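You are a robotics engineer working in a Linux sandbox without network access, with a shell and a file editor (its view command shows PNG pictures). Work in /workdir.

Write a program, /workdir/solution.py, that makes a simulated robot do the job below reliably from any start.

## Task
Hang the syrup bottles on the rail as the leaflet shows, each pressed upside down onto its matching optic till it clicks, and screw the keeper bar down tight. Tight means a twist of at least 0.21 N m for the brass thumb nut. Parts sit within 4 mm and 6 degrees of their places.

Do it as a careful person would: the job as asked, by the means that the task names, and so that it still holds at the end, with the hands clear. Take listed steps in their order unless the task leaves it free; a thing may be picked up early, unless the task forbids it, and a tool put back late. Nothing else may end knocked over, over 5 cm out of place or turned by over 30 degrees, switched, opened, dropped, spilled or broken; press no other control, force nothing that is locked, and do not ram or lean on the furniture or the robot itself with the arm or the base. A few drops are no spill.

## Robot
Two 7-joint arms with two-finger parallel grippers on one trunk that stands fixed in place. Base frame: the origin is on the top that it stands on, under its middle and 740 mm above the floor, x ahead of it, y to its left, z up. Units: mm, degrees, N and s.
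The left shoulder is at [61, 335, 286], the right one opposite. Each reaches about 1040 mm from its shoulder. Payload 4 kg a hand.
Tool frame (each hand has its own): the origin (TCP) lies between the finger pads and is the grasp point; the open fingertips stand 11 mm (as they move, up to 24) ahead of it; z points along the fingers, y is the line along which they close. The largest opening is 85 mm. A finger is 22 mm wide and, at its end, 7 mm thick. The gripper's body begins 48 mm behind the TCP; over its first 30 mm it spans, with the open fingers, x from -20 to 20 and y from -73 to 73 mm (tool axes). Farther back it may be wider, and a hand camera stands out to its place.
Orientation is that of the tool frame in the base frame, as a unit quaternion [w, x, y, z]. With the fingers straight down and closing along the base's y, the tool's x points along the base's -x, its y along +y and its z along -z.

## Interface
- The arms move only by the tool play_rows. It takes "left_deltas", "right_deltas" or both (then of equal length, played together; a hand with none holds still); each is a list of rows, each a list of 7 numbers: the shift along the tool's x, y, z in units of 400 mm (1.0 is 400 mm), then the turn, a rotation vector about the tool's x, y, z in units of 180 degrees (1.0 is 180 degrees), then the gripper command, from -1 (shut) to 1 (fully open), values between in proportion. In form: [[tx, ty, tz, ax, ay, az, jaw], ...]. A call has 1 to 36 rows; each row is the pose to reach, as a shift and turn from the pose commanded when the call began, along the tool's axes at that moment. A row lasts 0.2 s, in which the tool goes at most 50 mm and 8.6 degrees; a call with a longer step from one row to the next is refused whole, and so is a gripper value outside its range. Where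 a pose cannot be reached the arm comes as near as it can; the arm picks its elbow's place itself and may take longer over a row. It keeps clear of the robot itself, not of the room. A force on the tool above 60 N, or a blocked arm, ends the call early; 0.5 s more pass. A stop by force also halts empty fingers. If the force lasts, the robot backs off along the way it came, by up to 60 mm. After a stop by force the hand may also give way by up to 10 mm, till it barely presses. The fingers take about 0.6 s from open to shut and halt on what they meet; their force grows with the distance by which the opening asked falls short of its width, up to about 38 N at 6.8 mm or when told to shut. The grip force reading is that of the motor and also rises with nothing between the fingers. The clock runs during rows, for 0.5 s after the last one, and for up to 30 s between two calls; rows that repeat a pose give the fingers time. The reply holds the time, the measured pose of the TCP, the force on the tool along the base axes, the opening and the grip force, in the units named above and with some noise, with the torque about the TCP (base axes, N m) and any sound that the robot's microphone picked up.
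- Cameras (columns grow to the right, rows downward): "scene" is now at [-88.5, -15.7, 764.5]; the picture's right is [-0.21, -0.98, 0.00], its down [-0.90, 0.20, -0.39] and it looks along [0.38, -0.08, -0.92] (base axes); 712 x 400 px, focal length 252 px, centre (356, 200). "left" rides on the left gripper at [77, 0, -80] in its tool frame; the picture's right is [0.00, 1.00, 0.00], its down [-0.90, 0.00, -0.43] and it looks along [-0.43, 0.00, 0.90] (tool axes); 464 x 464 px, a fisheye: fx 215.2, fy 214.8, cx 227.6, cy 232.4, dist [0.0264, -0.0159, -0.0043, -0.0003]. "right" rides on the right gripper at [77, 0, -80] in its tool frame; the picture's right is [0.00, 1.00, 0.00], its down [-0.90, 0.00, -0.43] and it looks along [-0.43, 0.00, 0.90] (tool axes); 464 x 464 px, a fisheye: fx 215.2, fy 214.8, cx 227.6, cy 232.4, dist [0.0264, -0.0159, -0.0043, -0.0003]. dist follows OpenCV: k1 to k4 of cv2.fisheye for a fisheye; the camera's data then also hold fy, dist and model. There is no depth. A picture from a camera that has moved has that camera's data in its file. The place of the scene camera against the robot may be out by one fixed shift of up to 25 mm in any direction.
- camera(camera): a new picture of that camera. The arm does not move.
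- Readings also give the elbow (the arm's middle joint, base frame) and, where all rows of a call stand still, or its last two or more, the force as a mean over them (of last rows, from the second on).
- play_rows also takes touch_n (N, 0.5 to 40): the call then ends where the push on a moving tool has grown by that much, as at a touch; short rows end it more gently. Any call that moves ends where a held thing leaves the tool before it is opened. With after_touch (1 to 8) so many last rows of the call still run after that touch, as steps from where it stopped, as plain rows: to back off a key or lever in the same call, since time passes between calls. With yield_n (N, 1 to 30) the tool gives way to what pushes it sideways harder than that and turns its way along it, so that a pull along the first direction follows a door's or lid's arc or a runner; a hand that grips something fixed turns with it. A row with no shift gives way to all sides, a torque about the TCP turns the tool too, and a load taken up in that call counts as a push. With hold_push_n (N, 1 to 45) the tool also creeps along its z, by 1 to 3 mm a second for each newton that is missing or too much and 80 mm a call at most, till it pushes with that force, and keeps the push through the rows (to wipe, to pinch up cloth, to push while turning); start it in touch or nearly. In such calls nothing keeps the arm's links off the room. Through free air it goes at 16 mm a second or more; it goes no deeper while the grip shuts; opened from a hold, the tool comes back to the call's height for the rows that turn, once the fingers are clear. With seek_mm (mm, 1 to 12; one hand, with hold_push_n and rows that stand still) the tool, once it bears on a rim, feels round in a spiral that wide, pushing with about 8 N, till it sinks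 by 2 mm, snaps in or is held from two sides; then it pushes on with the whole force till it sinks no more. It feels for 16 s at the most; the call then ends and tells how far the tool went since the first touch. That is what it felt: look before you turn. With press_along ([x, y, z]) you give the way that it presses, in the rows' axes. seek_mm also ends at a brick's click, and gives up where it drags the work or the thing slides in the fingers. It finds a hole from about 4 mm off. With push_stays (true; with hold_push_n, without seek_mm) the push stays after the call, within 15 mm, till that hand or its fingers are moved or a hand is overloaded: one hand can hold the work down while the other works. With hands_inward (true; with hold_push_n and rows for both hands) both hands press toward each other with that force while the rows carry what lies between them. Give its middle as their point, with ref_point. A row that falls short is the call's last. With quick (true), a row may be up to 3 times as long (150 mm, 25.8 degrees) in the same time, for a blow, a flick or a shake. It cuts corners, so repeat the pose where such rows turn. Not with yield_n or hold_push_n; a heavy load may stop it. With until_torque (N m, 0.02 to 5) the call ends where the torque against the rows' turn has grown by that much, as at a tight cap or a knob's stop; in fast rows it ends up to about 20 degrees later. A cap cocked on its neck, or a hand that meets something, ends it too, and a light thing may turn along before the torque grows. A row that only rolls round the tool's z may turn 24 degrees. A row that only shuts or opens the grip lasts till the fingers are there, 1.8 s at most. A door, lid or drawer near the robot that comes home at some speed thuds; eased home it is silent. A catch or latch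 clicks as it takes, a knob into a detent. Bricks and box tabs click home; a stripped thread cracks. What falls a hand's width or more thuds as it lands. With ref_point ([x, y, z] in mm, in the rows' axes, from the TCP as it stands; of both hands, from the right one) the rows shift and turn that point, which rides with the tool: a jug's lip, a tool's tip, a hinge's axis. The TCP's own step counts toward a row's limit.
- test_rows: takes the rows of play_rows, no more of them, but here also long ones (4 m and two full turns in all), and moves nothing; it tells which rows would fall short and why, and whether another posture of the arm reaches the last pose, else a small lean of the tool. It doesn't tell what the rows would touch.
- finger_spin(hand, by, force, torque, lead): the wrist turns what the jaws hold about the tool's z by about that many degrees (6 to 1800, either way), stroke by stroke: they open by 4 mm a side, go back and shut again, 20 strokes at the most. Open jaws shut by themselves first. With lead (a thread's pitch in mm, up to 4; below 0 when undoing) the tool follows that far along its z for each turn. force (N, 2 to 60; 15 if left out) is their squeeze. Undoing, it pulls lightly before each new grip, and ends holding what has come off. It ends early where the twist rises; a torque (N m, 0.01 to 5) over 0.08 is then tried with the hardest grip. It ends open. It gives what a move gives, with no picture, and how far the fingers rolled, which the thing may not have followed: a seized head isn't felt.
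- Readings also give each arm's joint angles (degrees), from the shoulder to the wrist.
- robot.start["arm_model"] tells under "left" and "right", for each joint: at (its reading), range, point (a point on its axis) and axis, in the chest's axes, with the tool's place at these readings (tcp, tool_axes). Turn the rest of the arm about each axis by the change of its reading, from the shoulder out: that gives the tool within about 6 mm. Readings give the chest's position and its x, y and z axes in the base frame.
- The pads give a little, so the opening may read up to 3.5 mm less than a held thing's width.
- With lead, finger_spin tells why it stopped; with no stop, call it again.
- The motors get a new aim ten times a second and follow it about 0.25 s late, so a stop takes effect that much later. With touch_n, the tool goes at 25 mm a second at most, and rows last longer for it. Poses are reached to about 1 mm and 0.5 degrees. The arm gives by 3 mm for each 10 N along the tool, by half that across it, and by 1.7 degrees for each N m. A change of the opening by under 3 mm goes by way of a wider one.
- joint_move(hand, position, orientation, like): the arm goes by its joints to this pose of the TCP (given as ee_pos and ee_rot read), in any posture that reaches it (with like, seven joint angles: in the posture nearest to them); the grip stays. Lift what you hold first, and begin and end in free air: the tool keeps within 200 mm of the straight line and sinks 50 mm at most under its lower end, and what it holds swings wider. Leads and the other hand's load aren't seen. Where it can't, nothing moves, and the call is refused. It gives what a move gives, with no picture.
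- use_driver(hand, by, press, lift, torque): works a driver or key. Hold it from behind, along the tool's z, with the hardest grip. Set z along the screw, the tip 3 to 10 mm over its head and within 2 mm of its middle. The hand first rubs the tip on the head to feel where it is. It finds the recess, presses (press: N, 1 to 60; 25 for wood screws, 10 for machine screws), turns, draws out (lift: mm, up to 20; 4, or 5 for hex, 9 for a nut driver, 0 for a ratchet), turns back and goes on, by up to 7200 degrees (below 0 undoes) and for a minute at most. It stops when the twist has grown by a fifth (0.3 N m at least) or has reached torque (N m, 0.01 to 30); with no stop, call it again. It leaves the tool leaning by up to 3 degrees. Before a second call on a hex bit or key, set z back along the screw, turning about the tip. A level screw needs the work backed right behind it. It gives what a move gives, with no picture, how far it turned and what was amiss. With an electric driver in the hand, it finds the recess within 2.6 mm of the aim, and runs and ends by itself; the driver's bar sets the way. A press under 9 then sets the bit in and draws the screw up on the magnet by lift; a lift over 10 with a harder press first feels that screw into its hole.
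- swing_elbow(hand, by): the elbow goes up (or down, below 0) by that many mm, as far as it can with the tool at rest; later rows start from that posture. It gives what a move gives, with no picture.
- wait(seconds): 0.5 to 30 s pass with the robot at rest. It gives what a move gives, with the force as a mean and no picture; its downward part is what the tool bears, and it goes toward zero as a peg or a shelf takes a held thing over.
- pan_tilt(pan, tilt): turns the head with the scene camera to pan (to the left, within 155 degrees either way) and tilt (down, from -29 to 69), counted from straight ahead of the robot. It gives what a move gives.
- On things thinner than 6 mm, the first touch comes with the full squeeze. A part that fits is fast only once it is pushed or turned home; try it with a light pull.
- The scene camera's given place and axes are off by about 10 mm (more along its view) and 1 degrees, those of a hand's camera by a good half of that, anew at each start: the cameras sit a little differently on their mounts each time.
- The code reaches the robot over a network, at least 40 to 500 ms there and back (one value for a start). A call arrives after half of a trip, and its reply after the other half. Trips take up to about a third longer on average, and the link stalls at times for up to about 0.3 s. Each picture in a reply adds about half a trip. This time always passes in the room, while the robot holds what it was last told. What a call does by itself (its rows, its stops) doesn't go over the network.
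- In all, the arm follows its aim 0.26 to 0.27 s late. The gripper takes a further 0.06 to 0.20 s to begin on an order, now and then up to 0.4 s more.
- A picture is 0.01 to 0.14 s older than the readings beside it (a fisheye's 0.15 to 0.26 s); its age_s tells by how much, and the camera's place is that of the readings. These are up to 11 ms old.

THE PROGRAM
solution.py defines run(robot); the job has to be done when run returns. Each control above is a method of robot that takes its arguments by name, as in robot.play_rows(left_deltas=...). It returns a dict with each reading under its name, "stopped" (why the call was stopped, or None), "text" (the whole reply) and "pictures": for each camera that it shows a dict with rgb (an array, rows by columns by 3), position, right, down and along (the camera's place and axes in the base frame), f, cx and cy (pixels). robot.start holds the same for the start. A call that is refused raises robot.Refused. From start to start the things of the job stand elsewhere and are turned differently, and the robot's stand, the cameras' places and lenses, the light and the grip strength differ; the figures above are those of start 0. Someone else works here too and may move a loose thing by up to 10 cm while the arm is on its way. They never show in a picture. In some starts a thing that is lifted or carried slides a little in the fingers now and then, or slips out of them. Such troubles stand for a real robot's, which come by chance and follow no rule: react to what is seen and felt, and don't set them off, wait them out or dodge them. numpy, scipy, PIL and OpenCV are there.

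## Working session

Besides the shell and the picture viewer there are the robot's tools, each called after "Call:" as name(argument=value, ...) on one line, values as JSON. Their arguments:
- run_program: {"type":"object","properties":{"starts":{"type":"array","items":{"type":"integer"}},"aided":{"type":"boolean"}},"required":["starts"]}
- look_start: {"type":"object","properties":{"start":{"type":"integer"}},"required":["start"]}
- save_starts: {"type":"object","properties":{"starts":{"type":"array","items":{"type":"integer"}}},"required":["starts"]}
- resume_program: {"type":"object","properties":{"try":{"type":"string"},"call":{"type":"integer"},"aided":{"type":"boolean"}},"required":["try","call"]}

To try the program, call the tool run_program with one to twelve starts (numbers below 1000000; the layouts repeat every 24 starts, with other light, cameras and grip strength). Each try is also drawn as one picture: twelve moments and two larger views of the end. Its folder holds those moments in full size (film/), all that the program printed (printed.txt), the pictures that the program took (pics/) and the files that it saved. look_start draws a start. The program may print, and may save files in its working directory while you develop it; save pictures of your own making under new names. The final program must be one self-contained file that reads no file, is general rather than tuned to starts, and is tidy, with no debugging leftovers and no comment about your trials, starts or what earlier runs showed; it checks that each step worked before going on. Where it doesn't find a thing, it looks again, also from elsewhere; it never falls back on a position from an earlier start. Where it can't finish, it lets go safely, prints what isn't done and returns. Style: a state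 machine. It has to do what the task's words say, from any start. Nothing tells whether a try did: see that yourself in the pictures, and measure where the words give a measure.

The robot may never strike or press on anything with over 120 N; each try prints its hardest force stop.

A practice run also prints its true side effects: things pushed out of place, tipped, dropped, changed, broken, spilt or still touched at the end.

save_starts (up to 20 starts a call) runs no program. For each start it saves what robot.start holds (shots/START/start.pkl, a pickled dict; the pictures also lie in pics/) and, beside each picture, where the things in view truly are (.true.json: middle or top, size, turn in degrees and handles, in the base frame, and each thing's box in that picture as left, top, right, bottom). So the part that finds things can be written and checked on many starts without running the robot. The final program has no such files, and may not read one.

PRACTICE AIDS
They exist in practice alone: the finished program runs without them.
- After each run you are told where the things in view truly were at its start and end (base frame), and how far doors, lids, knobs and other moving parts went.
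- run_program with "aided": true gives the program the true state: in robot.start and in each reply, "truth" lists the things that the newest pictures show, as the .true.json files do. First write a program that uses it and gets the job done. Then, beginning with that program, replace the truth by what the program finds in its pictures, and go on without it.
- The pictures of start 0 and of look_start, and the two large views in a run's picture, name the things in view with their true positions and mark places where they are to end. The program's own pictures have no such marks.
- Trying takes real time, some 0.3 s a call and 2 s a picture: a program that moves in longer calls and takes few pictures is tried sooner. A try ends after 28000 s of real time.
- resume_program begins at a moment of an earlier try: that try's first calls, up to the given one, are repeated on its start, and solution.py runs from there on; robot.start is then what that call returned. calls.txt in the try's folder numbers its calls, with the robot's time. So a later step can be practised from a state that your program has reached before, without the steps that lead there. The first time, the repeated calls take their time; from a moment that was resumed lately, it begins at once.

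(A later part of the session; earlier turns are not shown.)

```bash
cd /workdir; cat src/l_planner* src/m_rig* src/n_pilot*
```

```text
PARKED = {"left": np.array([0.0, -12, 90, 88, 0, 90, 0]), "right": np.array([0.0, -12, 90, 88, 0, 90, 0])}
GOOD, NO_WAY = 8.0, -99.0


class Leg:
    """One carry: a hand takes the part by a grip and brings it to goal, a slot's seat or a place on the table."""

    def __init__(self, part, hand, grasp, grip, goal, slot=None):
        self.part, self.hand, self.grasp, self.grip, self.goal, self.slot = part, hand, grasp, grip, goal, slot
        self.misses = 0

    @property
    def up(self):
        """The way along which the part comes off its goal."""
        return self.goal[:3, 2] * np.sign(self.goal[2, 2]) if self.slot else EZ

    @property
    def rise(self):
        return OVERLAP[self.part.kind] + HOVER if self.slot else LIFT


def grip_frame(part):
    """The frame to which a part's grips refer: its own, but level for a bar that lies tipped."""
    if part.kind != "bar":
        return part.at
    return upright(*part.middle, yaw_of(part.at @ upright(0, 0, 0, 90)) - 90) @ upright(0, 0, -BAR_THICKNESS / 2)


def is_tipped(part):
    return part.kind == "bar" and part.at[2, 2] < 0.97


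class Planner:
    """Chooses hands, grips and postures, for a scene in which the idle arm is parked."""

    def __init__(self, scene, arms):
        self.scene, self.arms, self.failures = scene, arms, []

    def space(self, hand, opening, part=None):
        other = HANDS[hand == HANDS[0]]
        return Space(self.arms[hand], [t for t in without(self.scene.things, part) if not t.hand],
                     self.arms[other].balls(PARKED[other], FULL_OPENING), self.scene.wall, opening)

    def strokes(self, hand, part, opening, tools, rise, placing):
        """Rate the strokes that take the part up, or put it down, at these tool poses."""
        space = self.space(hand, opening, part)
        raised, back = shifted(tools, rise * EZ), tools @ pose(-BACK * EZ)
        stations = [tools, *((raised, back) if placing else (back, raised)), tools @ pose(-BACK / 2 * EZ)]
        return rate_strokes(space, stations)

    def merits(self, hand, part, grasp, places, rise=LIFT, grips=slice(None)):
        """The merit of each grip (columns) with the part at each place (rows)."""
        tools = places[:, None] @ grasp.grips[grips]
        _, first, same = np.unique(tools.reshape(-1, 16).round(3) + 0.0, axis=0, return_index=True, return_inverse=True)
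        index, merit, _ = self.strokes(hand, part, grasp.opening, tools.reshape(-1, 4, 4)[first], rise, False)
        best = np.full(len(first), NO_WAY)
        np.maximum.at(best, index, merit)
        merits = best[same].reshape(tools.shape[:2])
        for failed in (tool for name, tool in self.failures if name == hand):
            alike = np.einsum("...ij,ij", tools[..., :3, :3], failed[:3, :3]) > 2.85
            merits -= 10 * (alike & (norm(tools[..., :3, 3] - failed[:3, 3]) < 25))
        return merits

    def picks(self, part):
        def rate(grasps):
            return {(hand, grasp): self.merits(hand, part, grasp, grip_frame(part)[None])[0]
                    for hand in HANDS for grasp in grasps}

        picks = rate([ASTRIDE] if is_tipped(part) else GRASPS[part.kind])
        if part.kind in CRAMPED and max(merits.max() for merits in picks.values()) < GOOD:
            picks.update(rate([CRAMPED[part.kind]]))
        return picks

    def goals(self, slot):
        return np.array([self.scene.seat(slot) @ upright(0, 0, 0, yaw) for yaw in SYMMETRIES.get(slot.kind, [0])])

    def places(self, slot, part=None):
        part = part or Thing(slot.kind, SHAPES[slot.kind], np.eye(4))
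        return {(hand, grasp): self.merits(hand, part, grasp, self.goals(slot), OVERLAP[slot.kind] + HOVER)
                for hand in HANDS for grasp in GRASPS[slot.kind] if grasp.seats}

    def direct(self, part, slot, picks, places):
        """The best single carry to the slot, with its merit."""
        best = (NO_WAY / 2, None)
        for (hand, grasp), merits in places.items():
            both = np.minimum(merits, picks[hand, grasp]) - grasp.costs
            i, j = np.unravel_index(both.argmax(), both.shape)
            if both[i, j] > best[0]:
                best = (both[i, j], Leg(part, hand, grasp, grasp.grips[j], self.goals(slot)[i], slot))
        return best

    def spots(self, part, near, count=14):
        """Roomy places on the table, spread out, the nearest to a point and to the stand first."""
        points = GROUND[::5, ::5].reshape(-1, 3)
        points = points[on_table(self.scene.stand, points, 90) & (points[:, 0] > 120)]
        others = [t for t in without(self.scene.things, part) if not t.hand]
        room = np.minimum(clearance(others, points + 10 * EZ), 110)
        worth = room - (norm(points - near) + norm(points - self.scene.stand.middle)) / 20
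        chosen = []
        for point in points[room > 55][np.argsort(-worth[room > 55])]:
            if len(chosen) < count and all(norm(point - other) > 70 for other in chosen):
                chosen.append(point)
        return chosen

    def has_room(self, part, at):
        balls = np.array(LOAD_BALLS[part.kind], float)
        centres = apply(at, balls[:, :3])
        others = [t for t in without(self.scene.things, part) if not t.hand]
        return (clearance(others, centres) - balls[:, 3]).min() > 25 and on_table(self.scene.stand, centres, 60).all()

    def stops(self, part, spot):
        """The poses in which a part has room to stand at this spot."""
        poses = [upright(*spot, yaw) for yaw in range(0, 360, 30)]
        return np.array([at for at in poses if self.has_room(part, at)]).reshape(-1, 4, 4)

    def put_aside(self, leg, near):
        """A carry that puts the held part down on the table; None if there is none."""
        stops = np.vstack([np.zeros((0, 4, 4))] + [self.stops(leg.part, spot) for spot in self.spots(leg.part, near)])
        index, merit, _ = self.strokes(leg.hand, leg.part, leg.grasp.opening, stops @ leg.grip, LIFT, placing=True)
        if not len(index):
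            return None
        best = index[(np.minimum(merit, 22) - norm(stops[index, :3, 3] - near) / 100).argmax()]
        return Leg(leg.part, leg.hand, leg.grasp, leg.grip, stops[best])

    def nudge(self, bar):
        """The best way to bring a hand astride a tipped bar; None if there is none."""
        (hand, grasp), merits = max(self.picks(bar).items(), key=lambda pick: (pick[1] - ASTRIDE.costs).max())
        return Leg(bar, hand, grasp, grasp.grips[(merits - grasp.costs).argmax()], bar.at) if merits.max() > NO_WAY else None

    def by_table(self, part, picks, places):
        """The best carry to a place on the table from which a second one reaches the slot, with its merit."""
        def shortlist(merits, grasp):
            worth = merits - grasp.costs
            return np.argsort(-worth)[:min(8, int((merits > NO_WAY).sum()))]

        places = {way: merits.max(0) for way, merits in places.items()}
        best = (NO_WAY / 2, None)
        for spot in self.spots(part, part.middle):
            stops = self.stops(part, spot)
            onward = np.full(len(stops), NO_WAY)
            for (hand, grasp), merits in places.items():
                some = shortlist(merits, grasp)
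                if len(some) and len(stops):
                    worth = np.minimum(self.merits(hand, part, grasp, stops, grips=some), merits[some]) - grasp.costs[some]
                    onward = np.maximum(onward, worth.max(1))
            stops, onward = stops[onward > best[0]], onward[onward > best[0]]
            for (hand, grasp), merits in picks.items():
                some = shortlist(merits, grasp)
                if len(some) and len(stops):
                    worth = np.minimum(self.merits(hand, part, grasp, stops, grips=some), merits[some]) - grasp.costs[some]
                    worth = np.minimum(worth, onward[:, None]) + 0.1 * np.maximum(worth, onward[:, None])
                    i, j = np.unravel_index(worth.argmax(), worth.shape)
                    if worth[i, j] > best[0]:
                        best = (worth[i, j], Leg(part, hand, grasp, grasp.grips[some[j]], stops[i]))
            if best[0] > GOOD + 8:
                break
        return best

    def next_leg(self, slots, parts):
        """The next carry toward one of these slots, the hardest slot first; None if there is none."""
        if is_tipped(parts[0]):
            return self.nudge(parts[0])
        picks = {part: self.picks(part) for part in parts}
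        places = {slot: self.places(slot, next((p for p in parts if slot.colour and p.colour == slot.colour), None))
                  for slot in slots}
        ease = {slot: max((m - way[1].costs).max() for way, m in places[slot].items()) for slot in slots}
        for slot in sorted((slot for slot in slots if ease[slot] > NO_WAY / 2), key=ease.get):
            fitting = [part for part in parts if part.colour == slot.colour]
            best = max([(NO_WAY / 2, None)] + [self.direct(part, slot, picks[part], places[slot]) for part in fitting],
                       key=lambda option: option[0])
            if best[0] < min(GOOD, ease[slot] - 6) and fitting:
                part = max(fitting, key=lambda p: max((m - way[1].costs).max() for way, m in picks[p].items()))
                detour = self.by_table(part, picks[part], places[slot])
                best = detour if detour[0] > best[0] + 8 else best
            if best[1]:
                best[1].merit = (best[0], ease[slot])
                return best[1]
        return None
class Setback(Exception):
    """A step did not work out; the job takes stock and tries again."""


class Refusal(Setback):
    """The robot refused a call, and nothing moved."""


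class Hand:
    """One arm with its gripper and camera: what it reads, and the calls that move it."""

    def __init__(self, name, rig):
        self.name, self.rig, self.arm = name, rig, Arm(name, rig.robot.start)
        self.camera, self.opening = Camera(name), FULL_OPENING
        self.bias = np.zeros(3)

    def read(self, what):
        return np.array(self.rig.now[f"{self.name}_{what}"], float)

    @property
    def joints(self):
        return self.read("joint angles")

    @property
    def width(self):
        return float(self.read("gripper_width"))

    @property
    def gape(self):
        """The distance between the pads' faces, which give a little under a grip."""
        return self.width + (1.5 if self.opening == 0 else 0.0)

    @property
    def tool(self):
        return pose(self.read("ee_pos") + self.bias, Rotation.from_quat(np.roll(self.read("ee_rot"), -1)).as_matrix())

    def grips(self, width):
        return self.opening == 0 and abs(self.width - width) <= 3.5

    def view(self, picture):
        return View(picture, self.camera, gripper(self.name, self.gape))

    def picture(self):
        self.rig.call("wait", seconds=0.5)
        view = self.view(self.rig.call("camera", camera=self.name)["pictures"][self.name])
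        self.bias = view.tool[:3, 3] - self.read("ee_pos")
        return view

    def play(self, ways, **options):
        """Play rows of shifts (mm) and turns (degrees) along the tool's axes. Returns why it stopped, if it did."""
        rows = [[*(way / np.repeat([400, 180], 3)).tolist(), self.opening / 42.5 - 1] for way in ways]
        return self.rig.call("play_rows", **{f"{self.name}_deltas": rows}, **options)["stopped"]

    def step(self, change, pace=25.0, rest=0, **options):
        """Move straight by change (a pose in the tool's frame), pace mm a row."""
        way = untwist(change)
        count = int(np.clip(max(norm(way[:3]) / pace, norm(way[3:]) / min(7.0, pace / 2)) + 1, 1, 36 - rest))
        return self.play(np.r_[np.arange(1, count + 1) / count, np.ones(rest)][:, None] * way, **options)

    def shift(self, by, **options):
        return self.step(pose(np.asarray(by, float) @ self.tool[:3, :3]), **options)

    def move(self, goal, **options):
        """Move through free air to a pose."""
        stopped = self.step(inverse(self.tool) @ goal, **options)
        if stopped:
            raise Setback(f"the {self.name} hand was stopped: {stopped}")

    def home_in(self, goal, drop, askew):
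        """Sink by stages to a pose from drop mm over it, taking out at each stage what the arm has missed."""
        for left in (drop, 0.66 * drop, 0.33 * drop, 0, 0, 0, 0):
            miss = untwist(inverse(self.tool) @ shifted(goal, left * EZ))
            if left == 0 and norm((self.tool - goal)[:2, 3]) < 0.3 and norm(miss[:3]) < 1 and norm(miss[3:]) < askew:
                return
            self.move(shifted(goal, left * EZ), pace=10, rest=1)

    def open_to(self, opening):
        if opening != self.opening:
            self.opening = opening
            self.step(np.eye(4), rest=1)

    def press(self, force, down, path=np.zeros((8, 3)), **options):
        """Push along down with this force, while the tool goes through the shifts of path (base axes)."""
        axes = self.tool[:3, :3]
        return self.play(np.hstack([path @ axes, 0 * path]), hold_push_n=force, press_along=(down @ axes).tolist(), **options)

    def spin(self, way, torque, most):
        """Turn a nut on (way 1) or off (-1) until that stops, by most degrees. Returns the degrees, and why it stopped."""
        rolled, stopped = 0.0, None
        while not stopped and rolled < most:
            reply = self.rig.call("finger_spin", hand=self.name, by=way * float(np.clip(most - rolled, 90, 1800)),
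                                  lead=way * THREAD_PITCH, torque=torque)
            rolled, stopped = rolled + max(abs(reply.get("fingers rolled", 0)), 30), reply["stopped"]
        self.opening = 0 if self.read("finger_force") > 5 else self.width
        return rolled, stopped or ""

    def swing(self, goal, depth=0):
        """Go straight through joint space, in stretches short enough to leave the arm no choice."""
        start = self.joints
        count = int((np.abs(goal - start) / [45, 35, 45, 45, 60, 45, 100]).max()) + 1
        for i in range(1, count + 1):
            q = start + (goal - start) * i / count
            tool = self.arm.forward(q)[0][0]
            try:
                reply = self.rig.call("joint_move", hand=self.name, position=tool[:3, 3].tolist(), like=q.tolist(),
                                      orientation=np.roll(Rotation.from_matrix(tool[:3, :3]).as_quat(), 1).tolist())
            except Refusal:
                if depth == 2:
                    raise
                self.swing((self.joints + q) / 2, depth + 1)
                self.swing(q, depth + 1)
                continue
            if reply["stopped"]:
                raise Setback(f"the {self.name} arm was stopped: {reply['stopped']}")


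class Rig:
    """The robot, with its newest readings."""

    def __init__(self, robot):
        self.robot, self.now, self.sounds = robot, robot.start, ""
        self.hands = {name: Hand(name, self) for name in HANDS}

    def call(self, control, **arguments):
        try:
            reply = getattr(self.robot, control)(**arguments)
        except self.robot.Refused as refusal:
            raise Refusal(f"{control} was refused: {refusal}") from refusal
        self.sounds += "".join(line for line in reply["text"].splitlines() if line.startswith("heard"))
        if "left_ee_pos" in reply:
            self.now = reply
        return reply

    def other(self, hand):
        return self.hands[HANDS[hand.name == HANDS[0]]]
HEADROOM = 180.0


class Pilot:
    """Takes the arms through free space, one at a time, with the other one parked."""

    def __init__(self, rig, scene, planner):
        self.rig, self.scene, self.planner = rig, scene, planner
        self.rng = np.random.default_rng(0)
        self.unseen = [Thing("unseen", make_solid(((-400, 520), (-900, 450), (0, 255))), np.eye(4))]

    def space(self, hand):
        other = self.rig.other(hand)
        load = next(((t.kind, t.at) for t in self.scene.parts if t.hand == hand.name), None)
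        return Space(hand.arm, [t for t in self.scene.things if not t.hand] + self.unseen,
                     other.arm.balls(other.joints, other.width), self.scene.wall, max(hand.width, hand.opening), load)

    def travel(self, hand, postures):
        """Go to the first of these postures to which there is a way."""
        space = self.space(hand)
        for posture in postures[:4]:
            path = space.route(hand.joints, posture, self.rng)
            if path:
                for waypoint in path[1:]:
                    hand.swing(waypoint)
                return
        raise Setback(f"the {hand.name} arm has no way to its goal")

    def park(self, hand):
        posture = np.r_[PARKED[hand.name][:6], np.clip(hand.joints[6], -120, 120)]
        if np.abs(hand.joints - posture)[:6].max() > 10:
            self.travel(hand, [posture])

    def engage(self, name):
        hand = self.rig.hands[name]
        self.park(self.rig.other(hand))
        return hand

    def withdraw(self, hand):
        """Draw an empty hand back, or else up, if that leads into the clear."""
        space, share = self.space(hand), np.linspace(0.3, 1, 4)[:, None]
        ways = (-BACK * hand.tool[:3, 2], BACK * EZ)
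        gaps = [space.hand_gap(shifted(np.tile(hand.tool, (4, 1, 1)), share * way), cap=10.0).min() for way in ways]
        if max(gaps) >= min(0, space.hand_gap(hand.tool[None])[0]):
            hand.shift(ways[int(gaps[1] > gaps[0] + 2)], pace=10, touch_n=8)

    @staticmethod
    def effort(hand, postures):
        return np.abs(postures - hand.joints) @ [1, 1, 1, 1, 0.6, 0.6, 0.3] / 60

    def enter(self, hand, part, opening, tools, rise, placing):
        """Go to the entry of the best stroke to one of these tool poses; returns that pose's index."""
        index, merit, postures = self.planner.strokes(hand.name, part, opening, tools, rise, placing)
        if not len(index):
            raise Setback(f"the {hand.name} hand has no room for the {part}")
        best = np.argsort(self.effort(hand, postures) - merit)
        best = best[index[best] == index[best[0]]]
        self.travel(hand, postures[best])
        return index[best[0]]

    def look_from(self, hand, tool):
        """A picture from this tool pose."""
        postures, _ = hand.arm.postures(tool[None])
        postures = postures[(hand.arm.room(postures) > 8) & (self.space(hand).gap(postures) > 15)]
        self.travel(hand, postures[np.argsort(self.effort(hand, postures))])
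        return hand.picture()

    def look_at(self, point, distance, leans, worth):
        """A picture of a point from above the loose things; worth rates the directions from the point to the eye."""
        turns = np.array([grip((0, 0, 0), heading, lean, 0) for heading in range(0, 360, 20) for lean in leans])
        outward = -(turns @ MOUNT)[:, :3, 2]
        tools = shifted(turns, point + distance * outward - (turns @ MOUNT)[:, :3, 3])
        tools[:, 2, 3] = np.maximum(tools[:, 2, 3], HEADROOM + 15)
        eyes = (tools @ MOUNT)[:, :3, 3]
        around = point + lattice((20, 20), (20, 20))
        others = [t for t in self.scene.things if not t.hand and t.shape.distance(apply(inverse(t.at), point[None]))[0] > 5]
        clear = np.array([1 - np.any([t.shape.hides(apply(inverse(t.at), around), apply(inverse(t.at), eye))
                                      for t in others], axis=0).mean() for eye in eyes])
        value = worth(unit(eyes - point)) + 40 * clear
        options = []
        for hand in self.rig.hands.values():
            space = self.planner.space(hand.name, FULL_OPENING)
            index, merit, postures = rate_strokes(space, [tools])
            rating = value[index] + np.minimum(merit, 24) - self.effort(hand, postures) - 30 * (space.gap(postures) < 20)
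            best = np.argsort(-rating)[:4]
            options += [(rating[best[0]], hand.name, postures[best])] if len(best) else []
        if not options:
            raise Setback("no hand can look there")
        _, name, postures = max(options, key=lambda option: option[0])
        hand = self.engage(name)
        hand.open_to(FULL_OPENING)
        self.travel(hand, postures)
        return hand.picture()
```

```bash
cd /workdir; cat src/p_job* src/z_run*; cat dev/hooks.py dev.sh res.sh lg dev/ld.py; ls runs; df -h . | tail -1; free -m
```

```text
SURVEY = [("right", (310, -290, 335), 180), ("right", (290, -620, 335), 180), ("right", (210, -570, 340), 90),
          ("left", (310, -70, 335), 180), ("left", (290, 210, 335), 180), ("left", (200, 90, 340), -90)]
KIT = ([(kind, colour) for kind in ("bottle", "optic") for colour in COLOURS]
       + [("bar", None)] + [("bracket", None)] * 3 + [("nut", None)] * 2 + [("sleeve", None)] * 2)
PRESS = {"bracket": 15, "optic": 10, "bottle": 15, "sleeve": 10, "bar": 8, "nut": 8}
# Where a part meets the part that bears it, in its own frame.
MATES = {"optic": (TONGUE_X, 0, HOOK_UNDERSIDE), "bottle": (0, 0, BOTTLE_HEIGHT - 20)}
TIGHT = 0.3
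MOST_SETBACKS = 24


class GiveUp(Exception):
    """The job cannot be finished."""


class Job:
    """The state machine: each state is a method that returns the next one."""

    def __init__(self, robot):
        self.rig, self.scene = Rig(robot), Scene()
        self.planner = Planner(self.scene, {name: hand.arm for name, hand in self.rig.hands.items()})
        self.pilot = Pilot(self.rig, self.scene, self.planner)
        self.missing = [Thing(kind, SHAPES[kind], None, colour) for kind, colour in KIT]
        self.views, self.labelled = [], []
        self.leg = self.hand = self.home = None
        self.setbacks, self.ending = 0, False

    def run(self):
        state = self.survey
        while state:
            try:
                state = state()
            except (Setback, GiveUp) as trouble:
                print(f"Trouble: {trouble}.")
                self.setbacks += 1
                self.ending |= isinstance(trouble, GiveUp) or self.setbacks > MOST_SETBACKS
                state = self.recover if self.setbacks <= MOST_SETBACKS + 6 else self.report

    # Finding things

    def survey(self):
        """Look over the whole table, and find the stand and the leaflet."""
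        scene = self.scene
        self.views = [hand.view(self.rig.robot.start["pictures"][name]) for name, hand in self.rig.hands.items()]
        for view in self.views:
            rough_calibration(view)
        for aside in ((0, 0, 0), (50, -60, 20), (-30, 70, 20)):
            for name, position, heading in SURVEY:
                self.views.append(self.pilot.look_from(self.pilot.engage(name), grip(np.add(position, aside), heading, 0, 0)))
            stand, merit_found = find_stand(self.views, scene.things)
            if merit_found > PRESENT:
                break
        else:
            raise GiveUp("the stand was not found")
        calibrate(self.views, [stand], scene.things)
        scene.set_stand(stand, read_labels(stand, self.views))
        leaflet, merit_found = find_leaflet(self.views, scene.things)
        if merit_found > PRESENT:
            scene.fixtures.append(leaflet)
        self.take_stock()
        calibrate(self.views, [stand] + [part for part in scene.parts if part.kind != "bar"], scene.things)
        self.pilot.unseen = []
        return self.search

    def take_stock(self):
        """Look for the missing parts in the pictures that are still true."""
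        scene = self.scene
        for part in list(self.missing):
            found, merit_found = find(part, self.views, scene.things, scene.free_ground)
            if merit_found > LIKELY:
                self.missing.remove(part)
                scene.parts.append(found)
                if part.kind == "bar" and all(t.kind != "rest" for t in scene.fixtures):
                    rest, merit_found = find_rest(found, self.views, scene.things)
                    scene.fixtures += [rest] * (merit_found > 0.35)

    def novelty(self, point, views):
        """Rates directions from a point by how far they lie from those of these views."""
        seen = unit(np.array([view.eye[:3, 3] for view in views] + [point - EZ]) - point)
        return lambda ways: angle_between(ways[:, None], seen).min(1).clip(0, 45)

    def search(self):
        """Look again, from elsewhere each time, until no part is missing."""
        sweep = itertools.cycle(apply(self.scene.stand.at, [(x, y, 30) for x in (140, -80) for y in (0, 300, -300, 520, -520)]))
        for number in range(16):
            if not self.missing:
                return self.choose
            last = self.missing[0]
            point = np.r_[last.middle[:2], 30] if last.at is not None and number < 3 else next(sweep)
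            self.views.append(self.pilot.look_at(point, 280, (0, 20), self.novelty(point, self.views)))
            self.take_stock()
        raise GiveUp("not found: " + ", ".join(map(str, self.missing)))

    def track(self, part, view):
        """Correct a loose part's pose by a new picture. Returns whether it is still where it was."""
        others = without(self.scene.things, part)
        found, merit_found = follow_part(part, view, others)
        if merit_found < SURE:
            around = self.scene.free_ground & (norm((GROUND - part.middle)[..., :2]) < 140)
            other, merit_other = find(part, [view], others, around)
            if merit_other > max(LIKELY, merit_found + 0.05) and norm(other.middle - found.middle) > 4:
                merit_found = 0.0
        if merit_found > PRESENT:
            part.at = found.at
            return True
        print(f"The {part} is not where it was.")
        self.lose(part, [view])
        return False

    def lose(self, part, views):
        """Count a part as missing; only these pictures are still true."""
        self.scene.parts.remove(part)
        self.missing.append(part)
        self.views = views
        if views:
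            self.take_stock()

    def read_label(self):
        """Look at a bottle from the side until it is clear which way its label faces."""
        bottle = self.leg.part
        point, views, facings = apply(bottle.at, (0, 0, 60)), [], []
        while len(views) < 5 and (len(facings) < 2 or angle_between(*facings[-2:]) > 5):
            edges, novelty = turn(EZ, [-LABEL_ARC, LABEL_ARC]) @ bottle.at[:3, 0], self.novelty(point, views)
            views.append(self.pilot.look_at(point, 230, (-25, -10), lambda ways: 60 * (ways @ edges.T).max(1) + novelty(ways)))
            if not self.track(bottle, views[-1]):
                return self.search
            others = without(self.scene.things, bottle)
            turned, clarity = turn_to_label(bottle, views[-1:], others)
            if clarity > 0.4:
                fit({turned: ON_TABLE}, views[-1:], others)
                facings.append(turned.at[:3, 0])
            bottle.at = (turned if clarity > 0.4 else turn_to_label(bottle, views, others)[0]).at
        if facings:
            x, y, _ = np.sum(facings[-2:], axis=0)
            bottle.at = upright(*bottle.at[:3, 3], np.degrees(np.arctan2(y, x)))
        self.labelled.append(bottle)
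        return self.choose

    # Taking a part up

    def choose(self):
        """Decide on the next carry."""
        slots = self.scene.next_slots
        if not slots:
            return self.finish
        self.leg = self.planner.next_leg(slots, [part for part in self.scene.loose if part.kind == slots[0].kind])
        if self.leg is None:
            raise GiveUp(f"no hand can bring the {slots[0]} to its place")
        if self.leg.part.kind == "bottle" and self.leg.slot and self.leg.part not in self.labelled:
            return self.read_label
        return self.approach

    def approach(self):
        """Bring the open hand before the part, and see that the part is still there."""
        leg = self.leg
        hand = self.hand = self.pilot.engage(leg.hand)
        hand.open_to(leg.grasp.opening)
        planned = grip_frame(leg.part) @ leg.grip
        self.pilot.enter(hand, leg.part, leg.grasp.opening, planned[None], LIFT, placing=False)
        if not self.track(leg.part, hand.picture()):
            return self.search
        change = untwist(inverse(planned) @ grip_frame(leg.part) @ leg.grip)
        if norm(change[:3]) > 8 or norm(change[3:]) > 8 or is_tipped(leg.part) != (leg.grasp is ASTRIDE):
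            return self.choose
        return self.reach

    def reach(self):
        """Bring the fingers round the part."""
        leg, hand = self.leg, self.hand
        tool = grip_frame(leg.part) @ leg.grip
        hand.move(tool @ pose(-0.7 * BACK * EZ))
        hand.step(inverse(hand.tool) @ tool, touch_n=5)
        self.views = []
        if norm(hand.tool[:3, 3] - tool[:3, 3]) > 4:
            raise Setback(f"the fingers met something on their way to the {leg.part}")
        return self.level if is_tipped(leg.part) else self.grasp

    def level(self):
        """Push a bar that leans on its rest away from it, so that it comes to lie flat."""
        hand, bar = self.hand, self.leg.part
        downhill = unit(bar.at[:3, 2] * [1, 1, 0])
        hand.shift(26 * downhill, pace=3, touch_n=12)
        hand.shift(-10 * downhill, pace=4)
        bar.at = shifted(grip_frame(bar), 13 * downhill - grip_frame(bar)[2, 3] * EZ)
        return self.release

    def grasp(self):
        """Take the part, and lift it."""
        leg, hand, part = self.leg, self.hand, self.leg.part
        hand.open_to(0)
        if not hand.grips(leg.grasp.width):
            raise Setback(f"the fingers did not close on the {part}")
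        offset = untwist(inverse(hand.tool) @ grip_frame(part) @ leg.grip)
        part.at, part.hand = twist(offset * [1, 0, 1, 0, 1, 0]) @ inverse(leg.grip), hand.name
        self.labelled = without(self.labelled, part)
        hand.move(shifted(hand.tool, LIFT * EZ))
        return self.carry

    def carry(self):
        """Bring the part over its goal."""
        leg = self.leg
        goals = self.planner.goals(leg.slot) if leg.slot else leg.goal[None]
        leg.goal = goals[self.pilot.enter(self.hand, leg.part, leg.grasp.opening, goals @ leg.grip, leg.rise, placing=True)]
        return self.align if leg.slot else self.set_down

    # Putting it down

    def look_at_load(self):
        """Take a picture, and correct by it how the part sits in the fingers."""
        part, view = self.leg.part, self.hand.picture()
        if not self.hand.grips(self.leg.grasp.width):
            raise Setback(f"the fingers no longer hold the {part}")
        part.at = follow_held(part, view, without(self.scene.things, part))[0].at
        return view

    def set_down(self):
        """Lower the part onto the table."""
        leg, hand = self.leg, self.hand
        self.look_at_load()
        hand.move(shifted(leg.goal @ inverse(leg.part.at), 25 * EZ), pace=15)
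        if not hand.shift(-40 * EZ, pace=4, touch_n=3) or not hand.grips(leg.grasp.width):
            raise Setback(f"the {leg.part} did not meet the table")
        standing = hand.tool @ leg.part.at
        if standing[2, 3] > 9:
            hand.move(shifted(hand.tool, LIFT * EZ), pace=15)
            raise Setback(f"the {leg.part} met something above the table")
        leg.part.at, leg.part.hand = upright(*standing[:2, 3], 0, yaw_of(standing)), None
        return self.release

    def sight(self):
        """Where the tool must be for the held part to sit in its slot, from a picture of both."""
        leg, view, goal = self.leg, self.look_at_load(), self.leg.goal
        held = leg.part.moved(leg.part.at)
        if held.kind in MATES:
            support = self.scene.support(leg.slot)
            seen, mate = support.moved(support.at), apply(goal, MATES[held.kind])
            fit({held: AS_SEEN, seen: IN_PLACE}, [view], without(self.scene.things, leg.part, support))
            goal = shifted(goal, apply(seen.at @ inverse(support.at), mate) - mate)
        return goal @ inverse(held.at)

    def align(self):
        """Bring the part just over its seat."""
        self.hand.move(shifted(self.sight(), (OVERLAP[self.leg.part.kind] + 9) * self.leg.up), pace=10)
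        return self.insert

    def proud(self):
        """How far the tool stands above the place where its part is home."""
        return (self.hand.tool - self.home)[:3, 3] @ self.leg.up

    def insert(self):
        """Lower the part onto its seat, feeling for the way in if it stands up on a rim, and press it home."""
        leg, hand, kind, down = self.leg, self.hand, self.leg.part.kind, -self.leg.up
        self.home, allowed = self.sight(), 3 + THREAD_LENGTH * (kind == "nut")
        hand.home_in(shifted(self.home, -(OVERLAP[kind] + 2) * down), 4, 0.15 if kind == "bar" else 0.4)
        self.rig.sounds = ""
        hand.shift((OVERLAP[kind] + 4) * down, pace=3, touch_n=4)
        hand.press(PRESS[kind], down, **({"seek_mm": 4} if self.proud() > allowed else {}))
        if kind == "bar" and self.proud() > allowed:
            hand.press(PRESS[kind], down, 2.5 * np.sin(np.linspace(0, 2 * np.pi, 30))[:, None] * leg.goal[:3, 0])
        if kind == "bottle" and not self.clicked():
            hand.press(35, down)
        if self.proud() > allowed or not hand.grips(leg.grasp.width) or kind == "bottle" and not self.clicked():
            hand.shift((self.proud() - OVERLAP[kind] - HOVER) * down, pace=5, touch_n=25)
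            raise Setback(f"the {leg.part} did not go home")
        if kind == "nut":
            return self.screw
        leg.part.at, leg.part.hand = self.scene.seat(leg.slot, hung=True), None
        return self.release

    def clicked(self):
        return "snap" in self.rig.sounds or "click" in self.rig.sounds

    def screw(self):
        """Run the nut down its stud until it is tight on the bar."""
        leg, hand, whole = self.leg, self.hand, 360 * THREAD_LENGTH / THREAD_PITCH
        rolled, stopped = hand.spin(1, TIGHT, 1.3 * whole)
        if "torque asked" in stopped and rolled > 0.7 * whole and self.proud() < 2.5:
            leg.part.at, leg.part.hand = self.scene.seat(leg.slot), None
            return self.release
        hand.spin(-1, 2 * TIGHT, 1.5 * whole)
        hand.shift((OVERLAP["nut"] + HOVER - self.proud()) * EZ, pace=5, touch_n=10)
        raise Setback(f"the nut did not run down tight in {rolled:.0f} degrees")

    def release(self):
        """Open the fingers and draw back."""
        leg, hand = self.leg, self.hand
        leg.slot, slot = None, leg.slot
        if slot:
            slot.part = leg.part
        hand.open_to(leg.grasp.opening)
        hand.move(hand.tool @ pose(-BACK * EZ), pace=15)
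        return self.inspect if slot else self.settle

    def settle(self):
        """See that the part stands where it was put."""
        return self.choose if self.track(self.leg.part, self.hand.picture()) else self.search

    def inspect(self):
        """See that the part sits in its slot, from a second place if the first one leaves a doubt."""
        part, views = self.leg.part, [self.hand.picture()]
        while seated_merit(part, views[-1], without(self.scene.things, part)) < PRESENT:
            if len(views) == 3:
                print(f"The {part} has not stayed in its place.")
                next(slot for slot in self.scene.slots if slot.part is part).part = None
                self.lose(part, views)
                return self.search
            views.append(self.pilot.look_at(part.middle, 200, (-25, -10, 5), self.novelty(part.middle, views)))
        return self.choose

    # Setbacks, and the end

    def recover(self):
        """Go on from a setback: try again, put the part aside, or get the empty hand clear and look about."""
        leg, hand = self.leg, self.hand
        if leg and leg.part.hand:
            if hand.grips(leg.grasp.width):
                leg.misses += 1
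                if leg.misses > 2 or self.ending or not leg.slot:
                    self.planner.failures.append((hand.name, leg.goal @ leg.grip))
                    self.leg = self.planner.put_aside(leg, hand.tool[:3, 3]) or leg
                return self.carry
            print(f"The {leg.part} has left the fingers.")
            leg.part.at, leg.part.hand = hand.tool @ leg.part.at, None
            self.lose(leg.part, [])
        elif leg:
            self.planner.failures.append((leg.hand, grip_frame(leg.part) @ leg.grip))
        if leg and hand and hand.name == leg.hand:
            hand.open_to(max(hand.opening, leg.grasp.opening))
            self.pilot.withdraw(hand)
        self.leg = None
        return self.finish if self.ending else self.search if self.scene.stand else self.survey

    def finish(self):
        """Take both hands clear of the work."""
        self.leg, self.ending = None, True
        for hand in self.rig.hands.values():
            self.pilot.park(hand)
        return self.report

    def report(self):
        undone = [str(slot) for slot in self.scene.slots if slot.part is None] if self.scene.slots else ["everything"]
        print("Not done: " + ", ".join(undone) + "." if undone else "Done: the bottles hang, and both nuts are tight.")
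def run(robot):
    Job(robot).run()

# ---- development hooks
import time as _time, pickle as _pickle
np.set_printoptions(suppress=True, precision=1, linewidth=200)
_LOG = open('log.txt', 'w')
def _log(*a): print(*a, file=_LOG, flush=True)
def _near(T, p):
    j = _JOB[0]
    T = [t for t in T or [] if j.leg and j.leg.part.kind in t['name']]
    return sorted(T, key=lambda t: norm(np.array(t['centre']) - p))[:1]
_call = Rig.call
def _logged(self, control, **k):
    self.n = getattr(self, 'n', 0) + 1
    try: r = _call(self, control, **k)
    except Refusal as e:
        self.n -= 1; _log('   refused', control, e); raise
    opts = {a: b for a, b in k.items() if a in ('touch_n', 'hold_push_n', 'seek_mm', 'by', 'torque', 'until_torque')}
    h = k.get('hand') or k.get('camera') or ('left' if 'left_deltas' in k else 'right')
    extra = [l for l in r['text'].split('\n') if not l.startswith(('left_', 'right_', 'time', 'chest', 'head', 'truth', 'picture', 'stopped', 'left joints', 'right joints')) and l.strip()]
    if control == 'camera': self.truth = r.get('truth'); _log(f'   #{self.n} pic {h}', *[(t['centre'], t['yaw'], t.get('tilt', 0), t['foot_top_z']) for t in _near(self.truth, self.now[h + '_ee_pos'])])
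    elif control == 'finger_spin': _log(f'   #{self.n} spin', k['by'], np.array(r[h + '_ee_pos']), 'w', r[h + '_gripper_width'], r[h + '_finger_force'], {a: b for a, b in r.items() if not a.startswith(('left_', 'right_', 'text', 'truth', 'pictures', 'chest', 'head'))})
    elif opts or r['stopped'] or any('sound' in l or 'heard' in l for l in extra):
        _log(f'   #{self.n} {control} {opts} pos', np.array(r[h + '_ee_pos']), 'F', np.array(r[h + '_ft_force']), 'w', r[h + '_gripper_width'], '|', str(r['stopped']).replace('the force on the tool changed by as much as was asked; the commanded pose now lies on the row\'s line, as far along as the tool got', 'TOUCH'), '|', ' / '.join(extra)[:900])
    return r
Rig.call = _logged
def _state(name):
    f = getattr(Job, name)
    def g(self):
        _JOB[0] = self
        _log(f'{name} #{getattr(self.rig, "n", 0)} t={self.rig.now["time"]:.0f} cpu={_time.process_time():.0f} wall={_time.strftime("%M:%S")}', *([self.leg.part, self.leg.hand, self.leg.slot, np.array(getattr(self.leg, 'merit', 0)), 'z', (self.leg.goal @ self.leg.grip)[:3, 2] * 10] if name == 'approach' else []))
        if name == 'choose':
            S = self.scene
            _pickle.dump(dict(things=[(t.kind, t.at, t.colour) for t in S.things[4:]], slots=[(s.kind, s.y, s.colour, S.parts.index(s.part) if s.part else None) for s in S.slots],
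                 cams={n: (h.camera.mount, h.camera.table_hue) for n, h in self.rig.hands.items()}, labelled=[S.parts.index(p) for p in self.labelled if p in S.parts]), open(f'state_{getattr(self.rig, "n", 0)}.pkl', 'wb'))
            if STOP and S.next_slots and S.next_slots[0].kind == STOP: return None
        return f(self)
    setattr(Job, name, g)
_JOB = [None]
for _n in [n for n, v in vars(Job).items() if n in 'survey search choose read_label approach reach level grasp carry set_down align insert screw release settle inspect finish recover'.split()]: _state(_n)
_pic = Hand.picture
def _picture(self):
    v = _pic(self); j = _JOB[0]
    _pickle.dump(dict(things=[(t.kind, t.at, t.colour, t.hand) for t in j.scene.things[4:]], mount=self.camera.mount, hue=self.camera.table_hue, gape=self.gape, hand=self.name,
                      part=j.scene.things[4:].index(j.leg.part) if j.leg and j.leg.part in j.scene.things else None, truth=self.rig.truth), open(f'pic_{self.rig.n}.pkl', 'wb'))
    return v
Hand.picture = _picture
def _wrap(name):
    f = globals()[name]
    def g(part, *a, **k):
        r = f(part, *a, **k)
        if r[0] is not None and name.startswith('follow'): _log(f'   {name} {part} {r[1]:.2f} change', untwist(inverse(part.pivot) @ r[0].at @ inverse(part.at) @ part.pivot))
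        else: _log(f'   {name} {part} {r[1]:.2f}', r[0].middle if r[0] else None)
        return r
    globals()[name] = g
for _n in ('follow_part', 'follow_held', 'find_part', 'find_bar'): _wrap(_n)
_sight = Job.sight
def _sight2(self):
    r = _sight(self)
    _log('   sight: move', r[:3, 3] - self.hand.tool[:3, 3], 'seat off', (r @ self.leg.part.at - self.leg.goal)[:3, 3], 'in hand', untwist(self.leg.part.at @ self.leg.grip), 'home', r[:3, 3] - self.hand.bias)
    return r
Job.sight = _sight2
_sm = seated_merit
def seated_merit(*a):
    r = _sm(*a); _log(f'   seated {r:.2f}'); return r
_ttl = turn_to_label
def turn_to_label(*a):
    r = _ttl(*a); _log(f'   label {r[0]} {yaw_of(r[0].at) - 90:.1f} {r[1]:.2f}'); return r
_ins = Job.insert
def _ins2(self):
    try: return _ins(self)
    finally: self.home is None or _log('   proud %.1f' % self.proud(), 'off', (self.hand.tool - self.home)[:2, 3], 'tool', untwist(inverse(self.home) @ self.hand.tool)[:3])
Job.insert = _ins2
_print = print
def print(*a, **k):
    _print(*a, **k)
    if 'file' not in k: _log('PRINT', *a)
STOP = None
def resume(path, n0):
    def run(robot):
        d = _pickle.loads(path); job = Job(robot); S = job.scene
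        T = [Thing(k, SHAPES[k], at, c) for k, at, c in d['things']]
        S.set_stand(T[0], {'green': 88.0, 'yellow': 0.0, 'red': -88.0})
        S.fixtures += [t for t in T if t.kind in ('leaflet', 'rest')]; S.parts = [t for t in T if t.kind not in ('stand', 'leaflet', 'rest')]
        for s, (_, _, _, i) in zip(S.slots, d['slots']): s.part = None if i is None else S.parts[i]
        for n, (m, hue) in d['cams'].items():
            h = job.rig.hands[n]; h.camera.mount, h.camera.table_hue = m, hue; h.opening = min(85.0, round(h.width))
        job.labelled = [S.parts[i] for i in d['labelled']]; job.missing = []; job.pilot.unseen = []
        job.rig.n = n0; job.survey = job.choose; job.run()
    return run
_home_in = Hand.home_in
def _home_in2(self, goal, *a):
    n = self.rig.n; _home_in(self, goal, *a); _log('   home_in', self.rig.n - n, (self.tool - goal)[:3, 3], untwist(inverse(goal) @ self.tool)[3:])
Hand.home_in = _home_in2
ONLY = None
_set_stand = Scene.set_stand
def _set_stand2(self, stand, order):
    _set_stand(self, stand, order); self.order = order
    if ONLY: self.slots = [s for s in self.slots if s.kind in ONLY]
Scene.set_stand = _set_stand2
# usage: sh dev.sh [extra python line ...]
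sh mk.sh > core.py; cat core.py dev/hooks.py > solution.py; for l in "$@"; do echo "$l" >> solution.py; done
# usage: sh res.sh RUN CALL [lines]
r=$1; n=$2; shift; shift
sh dev.sh "$@"; python -c "print('run = resume(%r, $n)' % open('runs/$r/state_$n.pkl','rb').read())" >> solution.py
#!/bin/sh
# lg RUN FROM TO [width] : the log between two call numbers
python3 - "$@" <<'P'
import sys,re,glob
run=glob.glob('runs/'+sys.argv[1])[0]; a,b=int(sys.argv[2]),int(sys.argv[3]); w=int(sys.argv[4]) if len(sys.argv)>4 else 170; n=0; last=None
for l in open(run+'/log.txt'):
    m=re.search(r'#(\d+)',l); n=int(m[1]) if m else n
    if not a<=n<=b or re.match(r'(release|grasp|inspect|align|insert|reach|settle|choose|set_down) |   (follow_held|home_in)',l): continue
    l=re.sub(r' +',' ',l.rstrip()).replace('[ ','[').replace(' ]',']').replace('play_rows ','').replace('| None |','').replace('stopped in row ','').replace('; the commanded pose is now the measured one','').replace('it sank and bears again, or is held from two sides','SANK').replace('hold_push_n','push').replace("'",'')
    l=re.sub(r' cpu=\d+ wall=\S+','',l); l=re.sub(r'the \w+ tool went since the first touch:','went',l); l=re.sub(r'\(\w+ hand\)','',l)
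    if l!=last: print(l[:w])
    last=l
P
from dev.dv import *
import re,os
def pics(run):
    P=sorted(glob.glob(f'runs/{run}/pics/*t.png'),key=lambda p:int(os.path.basename(p).split('_')[0])); P=[p for p in P if not os.path.basename(p).startswith('000')]
    N=sorted(int(re.findall(r'pic_(\d+)',f)[0]) for f in glob.glob(f'runs/{run}/pic_*.pkl'))
    return dict(zip(N[::-1],P[::-1])) if int(run[:3])<21 else dict(zip(N,P[len(P)-len(N):] if len(P)>len(N)+1 else P))
def load(run,n):
    d=pickle.load(open(f'runs/{run}/pic_{n}.pkl','rb')); c=Camera(d['hand']); c.mount,c.table_hue=d['mount'],d['hue']
    v=View(V.load(pics(run)[n]),c,gripper(d['hand'],d['gape']))
    T=[Thing(k,SHAPES[k],at,col,h) for k,at,col,h in d['things']]
    return v,robot_body()+T,(T[d['part']] if d['part'] is not None else None),d
def crop(v,t,w=70,h=None):
    c=v.project(apply(v.place_of(t),t.shape.middle)).astype(int); h=h or w
    x,y=np.clip(c[0]-w,0,464-2*w),np.clip(c[1]-h,0,464-2*h); return (x,y,x+2*w,y+2*h)
def pair(v,T,cr,s=3,gam=.55):
    return [draw(v,[],s,cr,gam,False),draw(v,T,s,cr,gam)]
001_start1
004_start9
005_start22
006_start22
007_start22
008_start3
009_start24
009_start33
009_start39
009_start44
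010_start48
010_start49
010_start50
010_start51
010_start52
010_start53
010_start54
010_start55
010_start56
010_start57
010_start58
010_start59
011_start50
012_start50
013_start50
014_start50
015_start50
016_start50
017_start50
018_start52
019_start55
019_start57
020_start53
020_start54
020_start55
020_start56
020_start58
020_start59
021_start60
021_start61
021_start62
021_start63
021_start64
021_start65
021_start66
021_start67
021_start68
021_start69
021_start70
021_start71
/dev/vda        252G  2.0G   80G   3% /
               total        used        free      shared  buff/cache   available
Mem:            3991         242        3851          13          43        3749
Swap:              0           0           0
```

```bash
cd /workdir; cat runs/021_start70/printed.txt | head -40; ./lg '021_start70' 30 200 200 | head -120
```

```text
Trouble: the fingers met something on their way to the bracket.
Trouble: the left arm was stopped: stopped (left hand): the held thing left the tool; the commanded pose is now the measured one.
The yellow bottle has left the fingers.
Trouble: joint_move was refused: it found no way there; nothing moved.
Trouble: joint_move was refused: it found no way there; nothing moved.
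Trouble: joint_move was refused: it found no way there; nothing moved.
Trouble: joint_move was refused: it found no way there; nothing moved.
Trouble: joint_move was refused: it found no way there; nothing moved.
Trouble: joint_move was refused: it found no way there; nothing moved.
Trouble: joint_move was refused: it found no way there; nothing moved.
Trouble: joint_move was refused: it found no way there; nothing moved.
 #30 pic left
 label green bottle -96.4 0.66
 find_part green bottle 0.67 [146.8 220.4 76.]
 label yellow bottle -69.6 0.20
 find_part yellow bottle 0.70 [335.4 245.4 76.]
 label red bottle -46.1 0.00
 find_part red bottle 0.69 [379.4 346.8 76.]
 find_part green optic 0.65 [290. -230.3 51.5]
 find_part yellow optic 0.69 [340. -332.5 51.5]
 find_part red optic 0.70 [267.4 -434.8 51.5]
 find_bar bar 0.57 [438.5 2.8 7.7]
 find_part bracket 0.65 [377. -439.4 21.]
 find_part bracket 0.68 [316.5 70.7 21.]
 find_part bracket 0.65 [140.1 -397. 21.]
 find_part nut 0.79 [290.4 129.9 10.5]
 find_part nut 0.79 [56.2 207.2 10.5]
 find_part sleeve 0.72 [187.2 321.1 22.5]
 find_part sleeve 0.76 [408.7 204.7 22.5]
search #30 t=62
approach #30 t=62 bracket right left bracket [30. 30.] z [-0. -0. -10.]
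 #40 pic right ([376.0, -438.0, 21.0], -56.0, 0, [0.0, 42.0])
 follow_part bracket 0.73 change [0.7 -0. 0. 0. 0. 0.5]
 #42 {touch_n: 5} pos [378. -438.4 38.7] F [-0.9 0.7 1.] w 53.9 
carry #44 t=124
 #50 pic right ([158.0, 46.0, 124.0], 90.0, 0, [103.0, 146.0])
 sight: move [0.3 -0.5 -57.1] seat off [0. 0. 0.] in hand [0.3 -0. -0.2 0. -0.2 -0.] home [157.9 47.2 85.3]
 #53 pic right ([159.0, 45.0, 110.0], 91.0, 0, [89.0, 131.0])
 sight: move [-0.7 1. -43.] seat off [0. 0. 0.] in hand [0.2 -0. -0.1 0. -0.1 -0.] home [157.8 47.2 85.5]
 #59 {touch_n: 4} pos [157. 49. 85.1] F [1.2 2.4 0.1] w 36.7 | 13 : TOUCH |
 #60 {push: 15} pos [157.1 49.1 84.9] F [-0.5 -0.3 14.8] w 36.7 
 proud -0.6 off [-0.7 1.9] tool [-1.9 0.7 0.6]
 #64 pic right ([157.0, 47.0, 67.0], 91.0, 0, [46.0, 88.0])
 seated 0.87
approach #64 t=160 bracket left middle bracket [30. 30.] z [-0. -0. -10.]
 #75 pic left ([316.0, 72.0, 21.0], 171.0, 0, [0.0, 42.0])
 follow_part bracket 0.75 change [-0.3 -0.1 0. 0. 0. -0.2]
 #77 {touch_n: 5} pos [316.3 71.7 37.9] F [0. 0.7 -0.3] w 54.0 
carry #79 t=198
 #83 pic left ([158.0, -40.0, 125.0], 90.0, 0, [104.0, 146.0])
 sight: move [0. 0.2 -58.] seat off [0. 0. 0.] in hand [-0.4 -0. -1.7 0. -0.2 -0.] home [158. -40. 84.]
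 #86 pic left ([158.0, -40.0, 111.0], 90.0, 0, [90.0, 132.0])
 sight: move [-0.1 -0.1 -43.8] seat off [0. 0. -0.] in hand [-0.4 -0. -1.7 -0. -0.4 -0.] home [157.7 -39.9 83.9]
 #94 {touch_n: 4} pos [157. -40.4 84.4] F [-0.2 1.1 1.2] w 36.9 | 13 : TOUCH |
 #95 {push: 15} pos [157.1 -40.6 84.2] F [-0.3 3.8 14.5] w 36.9 
 proud 0.3 off [-0.6 -0.7] tool [0.7 0.6 -0.3]
 #99 pic left ([157.0, -41.0, 67.0], 90.0, 0, [46.0, 88.0])
 seated 0.87
approach #99 t=233 bracket left right bracket [8.6 30.] z [-0. -5. -8.7]
 #105 pic left ([140.0, -395.0, 21.0], 42.0, 0, [0.0, 42.0])
 follow_part bracket 0.79 change [-0.3 -1.8 0. 0. 0. 0.5]
 #107 {touch_n: 5} pos [155.3 -381.4 67.7] F [0.2 0.3 -0.2] w 54.5  left hand out of reach, approached as far as the arm can: row 1 (row 1: the arm would meet the robots body; short by 12.0 mm and 0.0
PRINT Trouble: the fingers met something on their way to the bracket.
recover #107 t=254
 #108 {touch_n: 8} pos [178.8 -361.7 119.2] F [-0.4 -0.1 -0.4] w 54.5 
search #108 t=258
approach #108 t=258 bracket right None [18.4 30.] z [3.2 5.6 -7.7]
 #117 pic right ([140.0, -395.0, 21.0], 42.0, 0, [0.0, 42.0])
 follow_part bracket 0.73 change [-0.7 4.5 0. 0. 0. -1.]
 #119 {touch_n: 5} pos [154.3 -410.7 38.5] F [0.6 0.2 0.1] w 51.5 
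carry #121 t=290
 #125 pic right ([139.0, -482.0, 66.0], -29.0, 0, [45.0, 87.0])
 #127 {touch_n: 3} pos [128.1 -501.6 38.7] F [0.6 -0.3 0.2] w 34.1 | 8 : TOUCH |
 #131 pic right ([139.0, -483.0, 21.0], -29.0, 0, [0.0, 42.0])
 follow_part bracket 0.86 change [-0.4 -0. 0. 0. -0. 0.5]
approach #131 t=306 bracket right right bracket [23.3 30.] z [-0. -6.4 -7.7]
 #137 pic right ([139.0, -483.0, 21.0], -29.0, 0, [0.0, 42.0])
 follow_part bracket 0.73 change [-0.9 -2.1 0. 0. 0. 0.3]
 #139 {touch_n: 5} pos [143.5 -487.7 36.9] F [-0.1 -0.7 -0.1] w 54.5 
carry #141 t=329
 #146 pic right ([158.0, -129.0, 124.0], 90.0, 0, [103.0, 145.0])
 sight: move [0.3 -0.9 -57.2] seat off [0. 0. 0.] in hand [-0.1 -0. -0.6 0. 0.1 -0.] home [157.9 -123.2 82.6]
 #149 pic right ([158.0, -129.0, 111.0], 90.0, 0, [89.0, 132.0])
 sight: move [-0.6 -0.4 -43.9] seat off [0. 0. -0.] in hand [0. -0. -0.7 0. 0.1 -0.] home [157.8 -123.2 82.5]
 #154 {touch_n: 4} pos [157.3 -122.3 82.9] F [1.9 2.5 0.7] w 36.8 | 13 : TOUCH |
 #155 {push: 15} pos [157.3 -122.3 82.7] F [-0.3 2. 15.5] w 36.8 
 proud 0.2 off [-0.5 0.9] tool [-0.5 0.5 -0.7]
 #159 pic right ([157.0, -129.0, 67.0], 90.0, 1, [46.0, 88.0])
 seated 0.82
approach #159 t=361 red optic left red optic [19.3 20.7] z [-4.8 -1.3 -8.7]
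 #168 pic left ([267.0, -434.0, 52.0], 164.0, 0, [0.0, 103.0])
 follow_part red optic 0.82 change [-0.3 -0.5 0. 0. 0. 0.2]
 #170 {touch_n: 5} pos [269.3 -423.8 60.4] F [0. 1.1 0.9] w 59.6 
carry #172 t=407
 #176 pic left ([192.0, -128.0, 120.0], 90.0, 0, [68.0, 172.0])
 sight: move [-0.4 -0.6 -47.6] seat off [-0.3 -1.2 0.3] in hand [0.8 0. -2. 0. 0.1 0.] home [202.6 -128.1 80.9]
 #179 pic left ([192.0, -129.0, 105.0], 90.0, 0, [53.0, 157.0])
 sight: move [1. 0.3 -32.8] seat off [0.2 -0.8 0.3] in hand [0.7 0. -1.9 0. 0.1 0.] home [202.9 -127.9 80.9]
 #187 {touch_n: 4} pos [202.8 -128.4 82.2] F [0.5 1.4 -0.1] w 41.7 | 10 : TOUCH |
 #188 {push: 10} pos [202.8 -128.7 81.4] F [0.2 5.6 9.6] w 41.7 
 proud 0.5 off [-0.1 -0.8] tool [0.5 -0.7 -0.3]
 #192 pic left ([193.0, -129.0, 72.0], 90.0, 3, [19.0, 125.0])
 seated 0.71
approach #192 t=442 green optic right green optic [18.4 20.7] z [2.5 0.7 -9.7]
```

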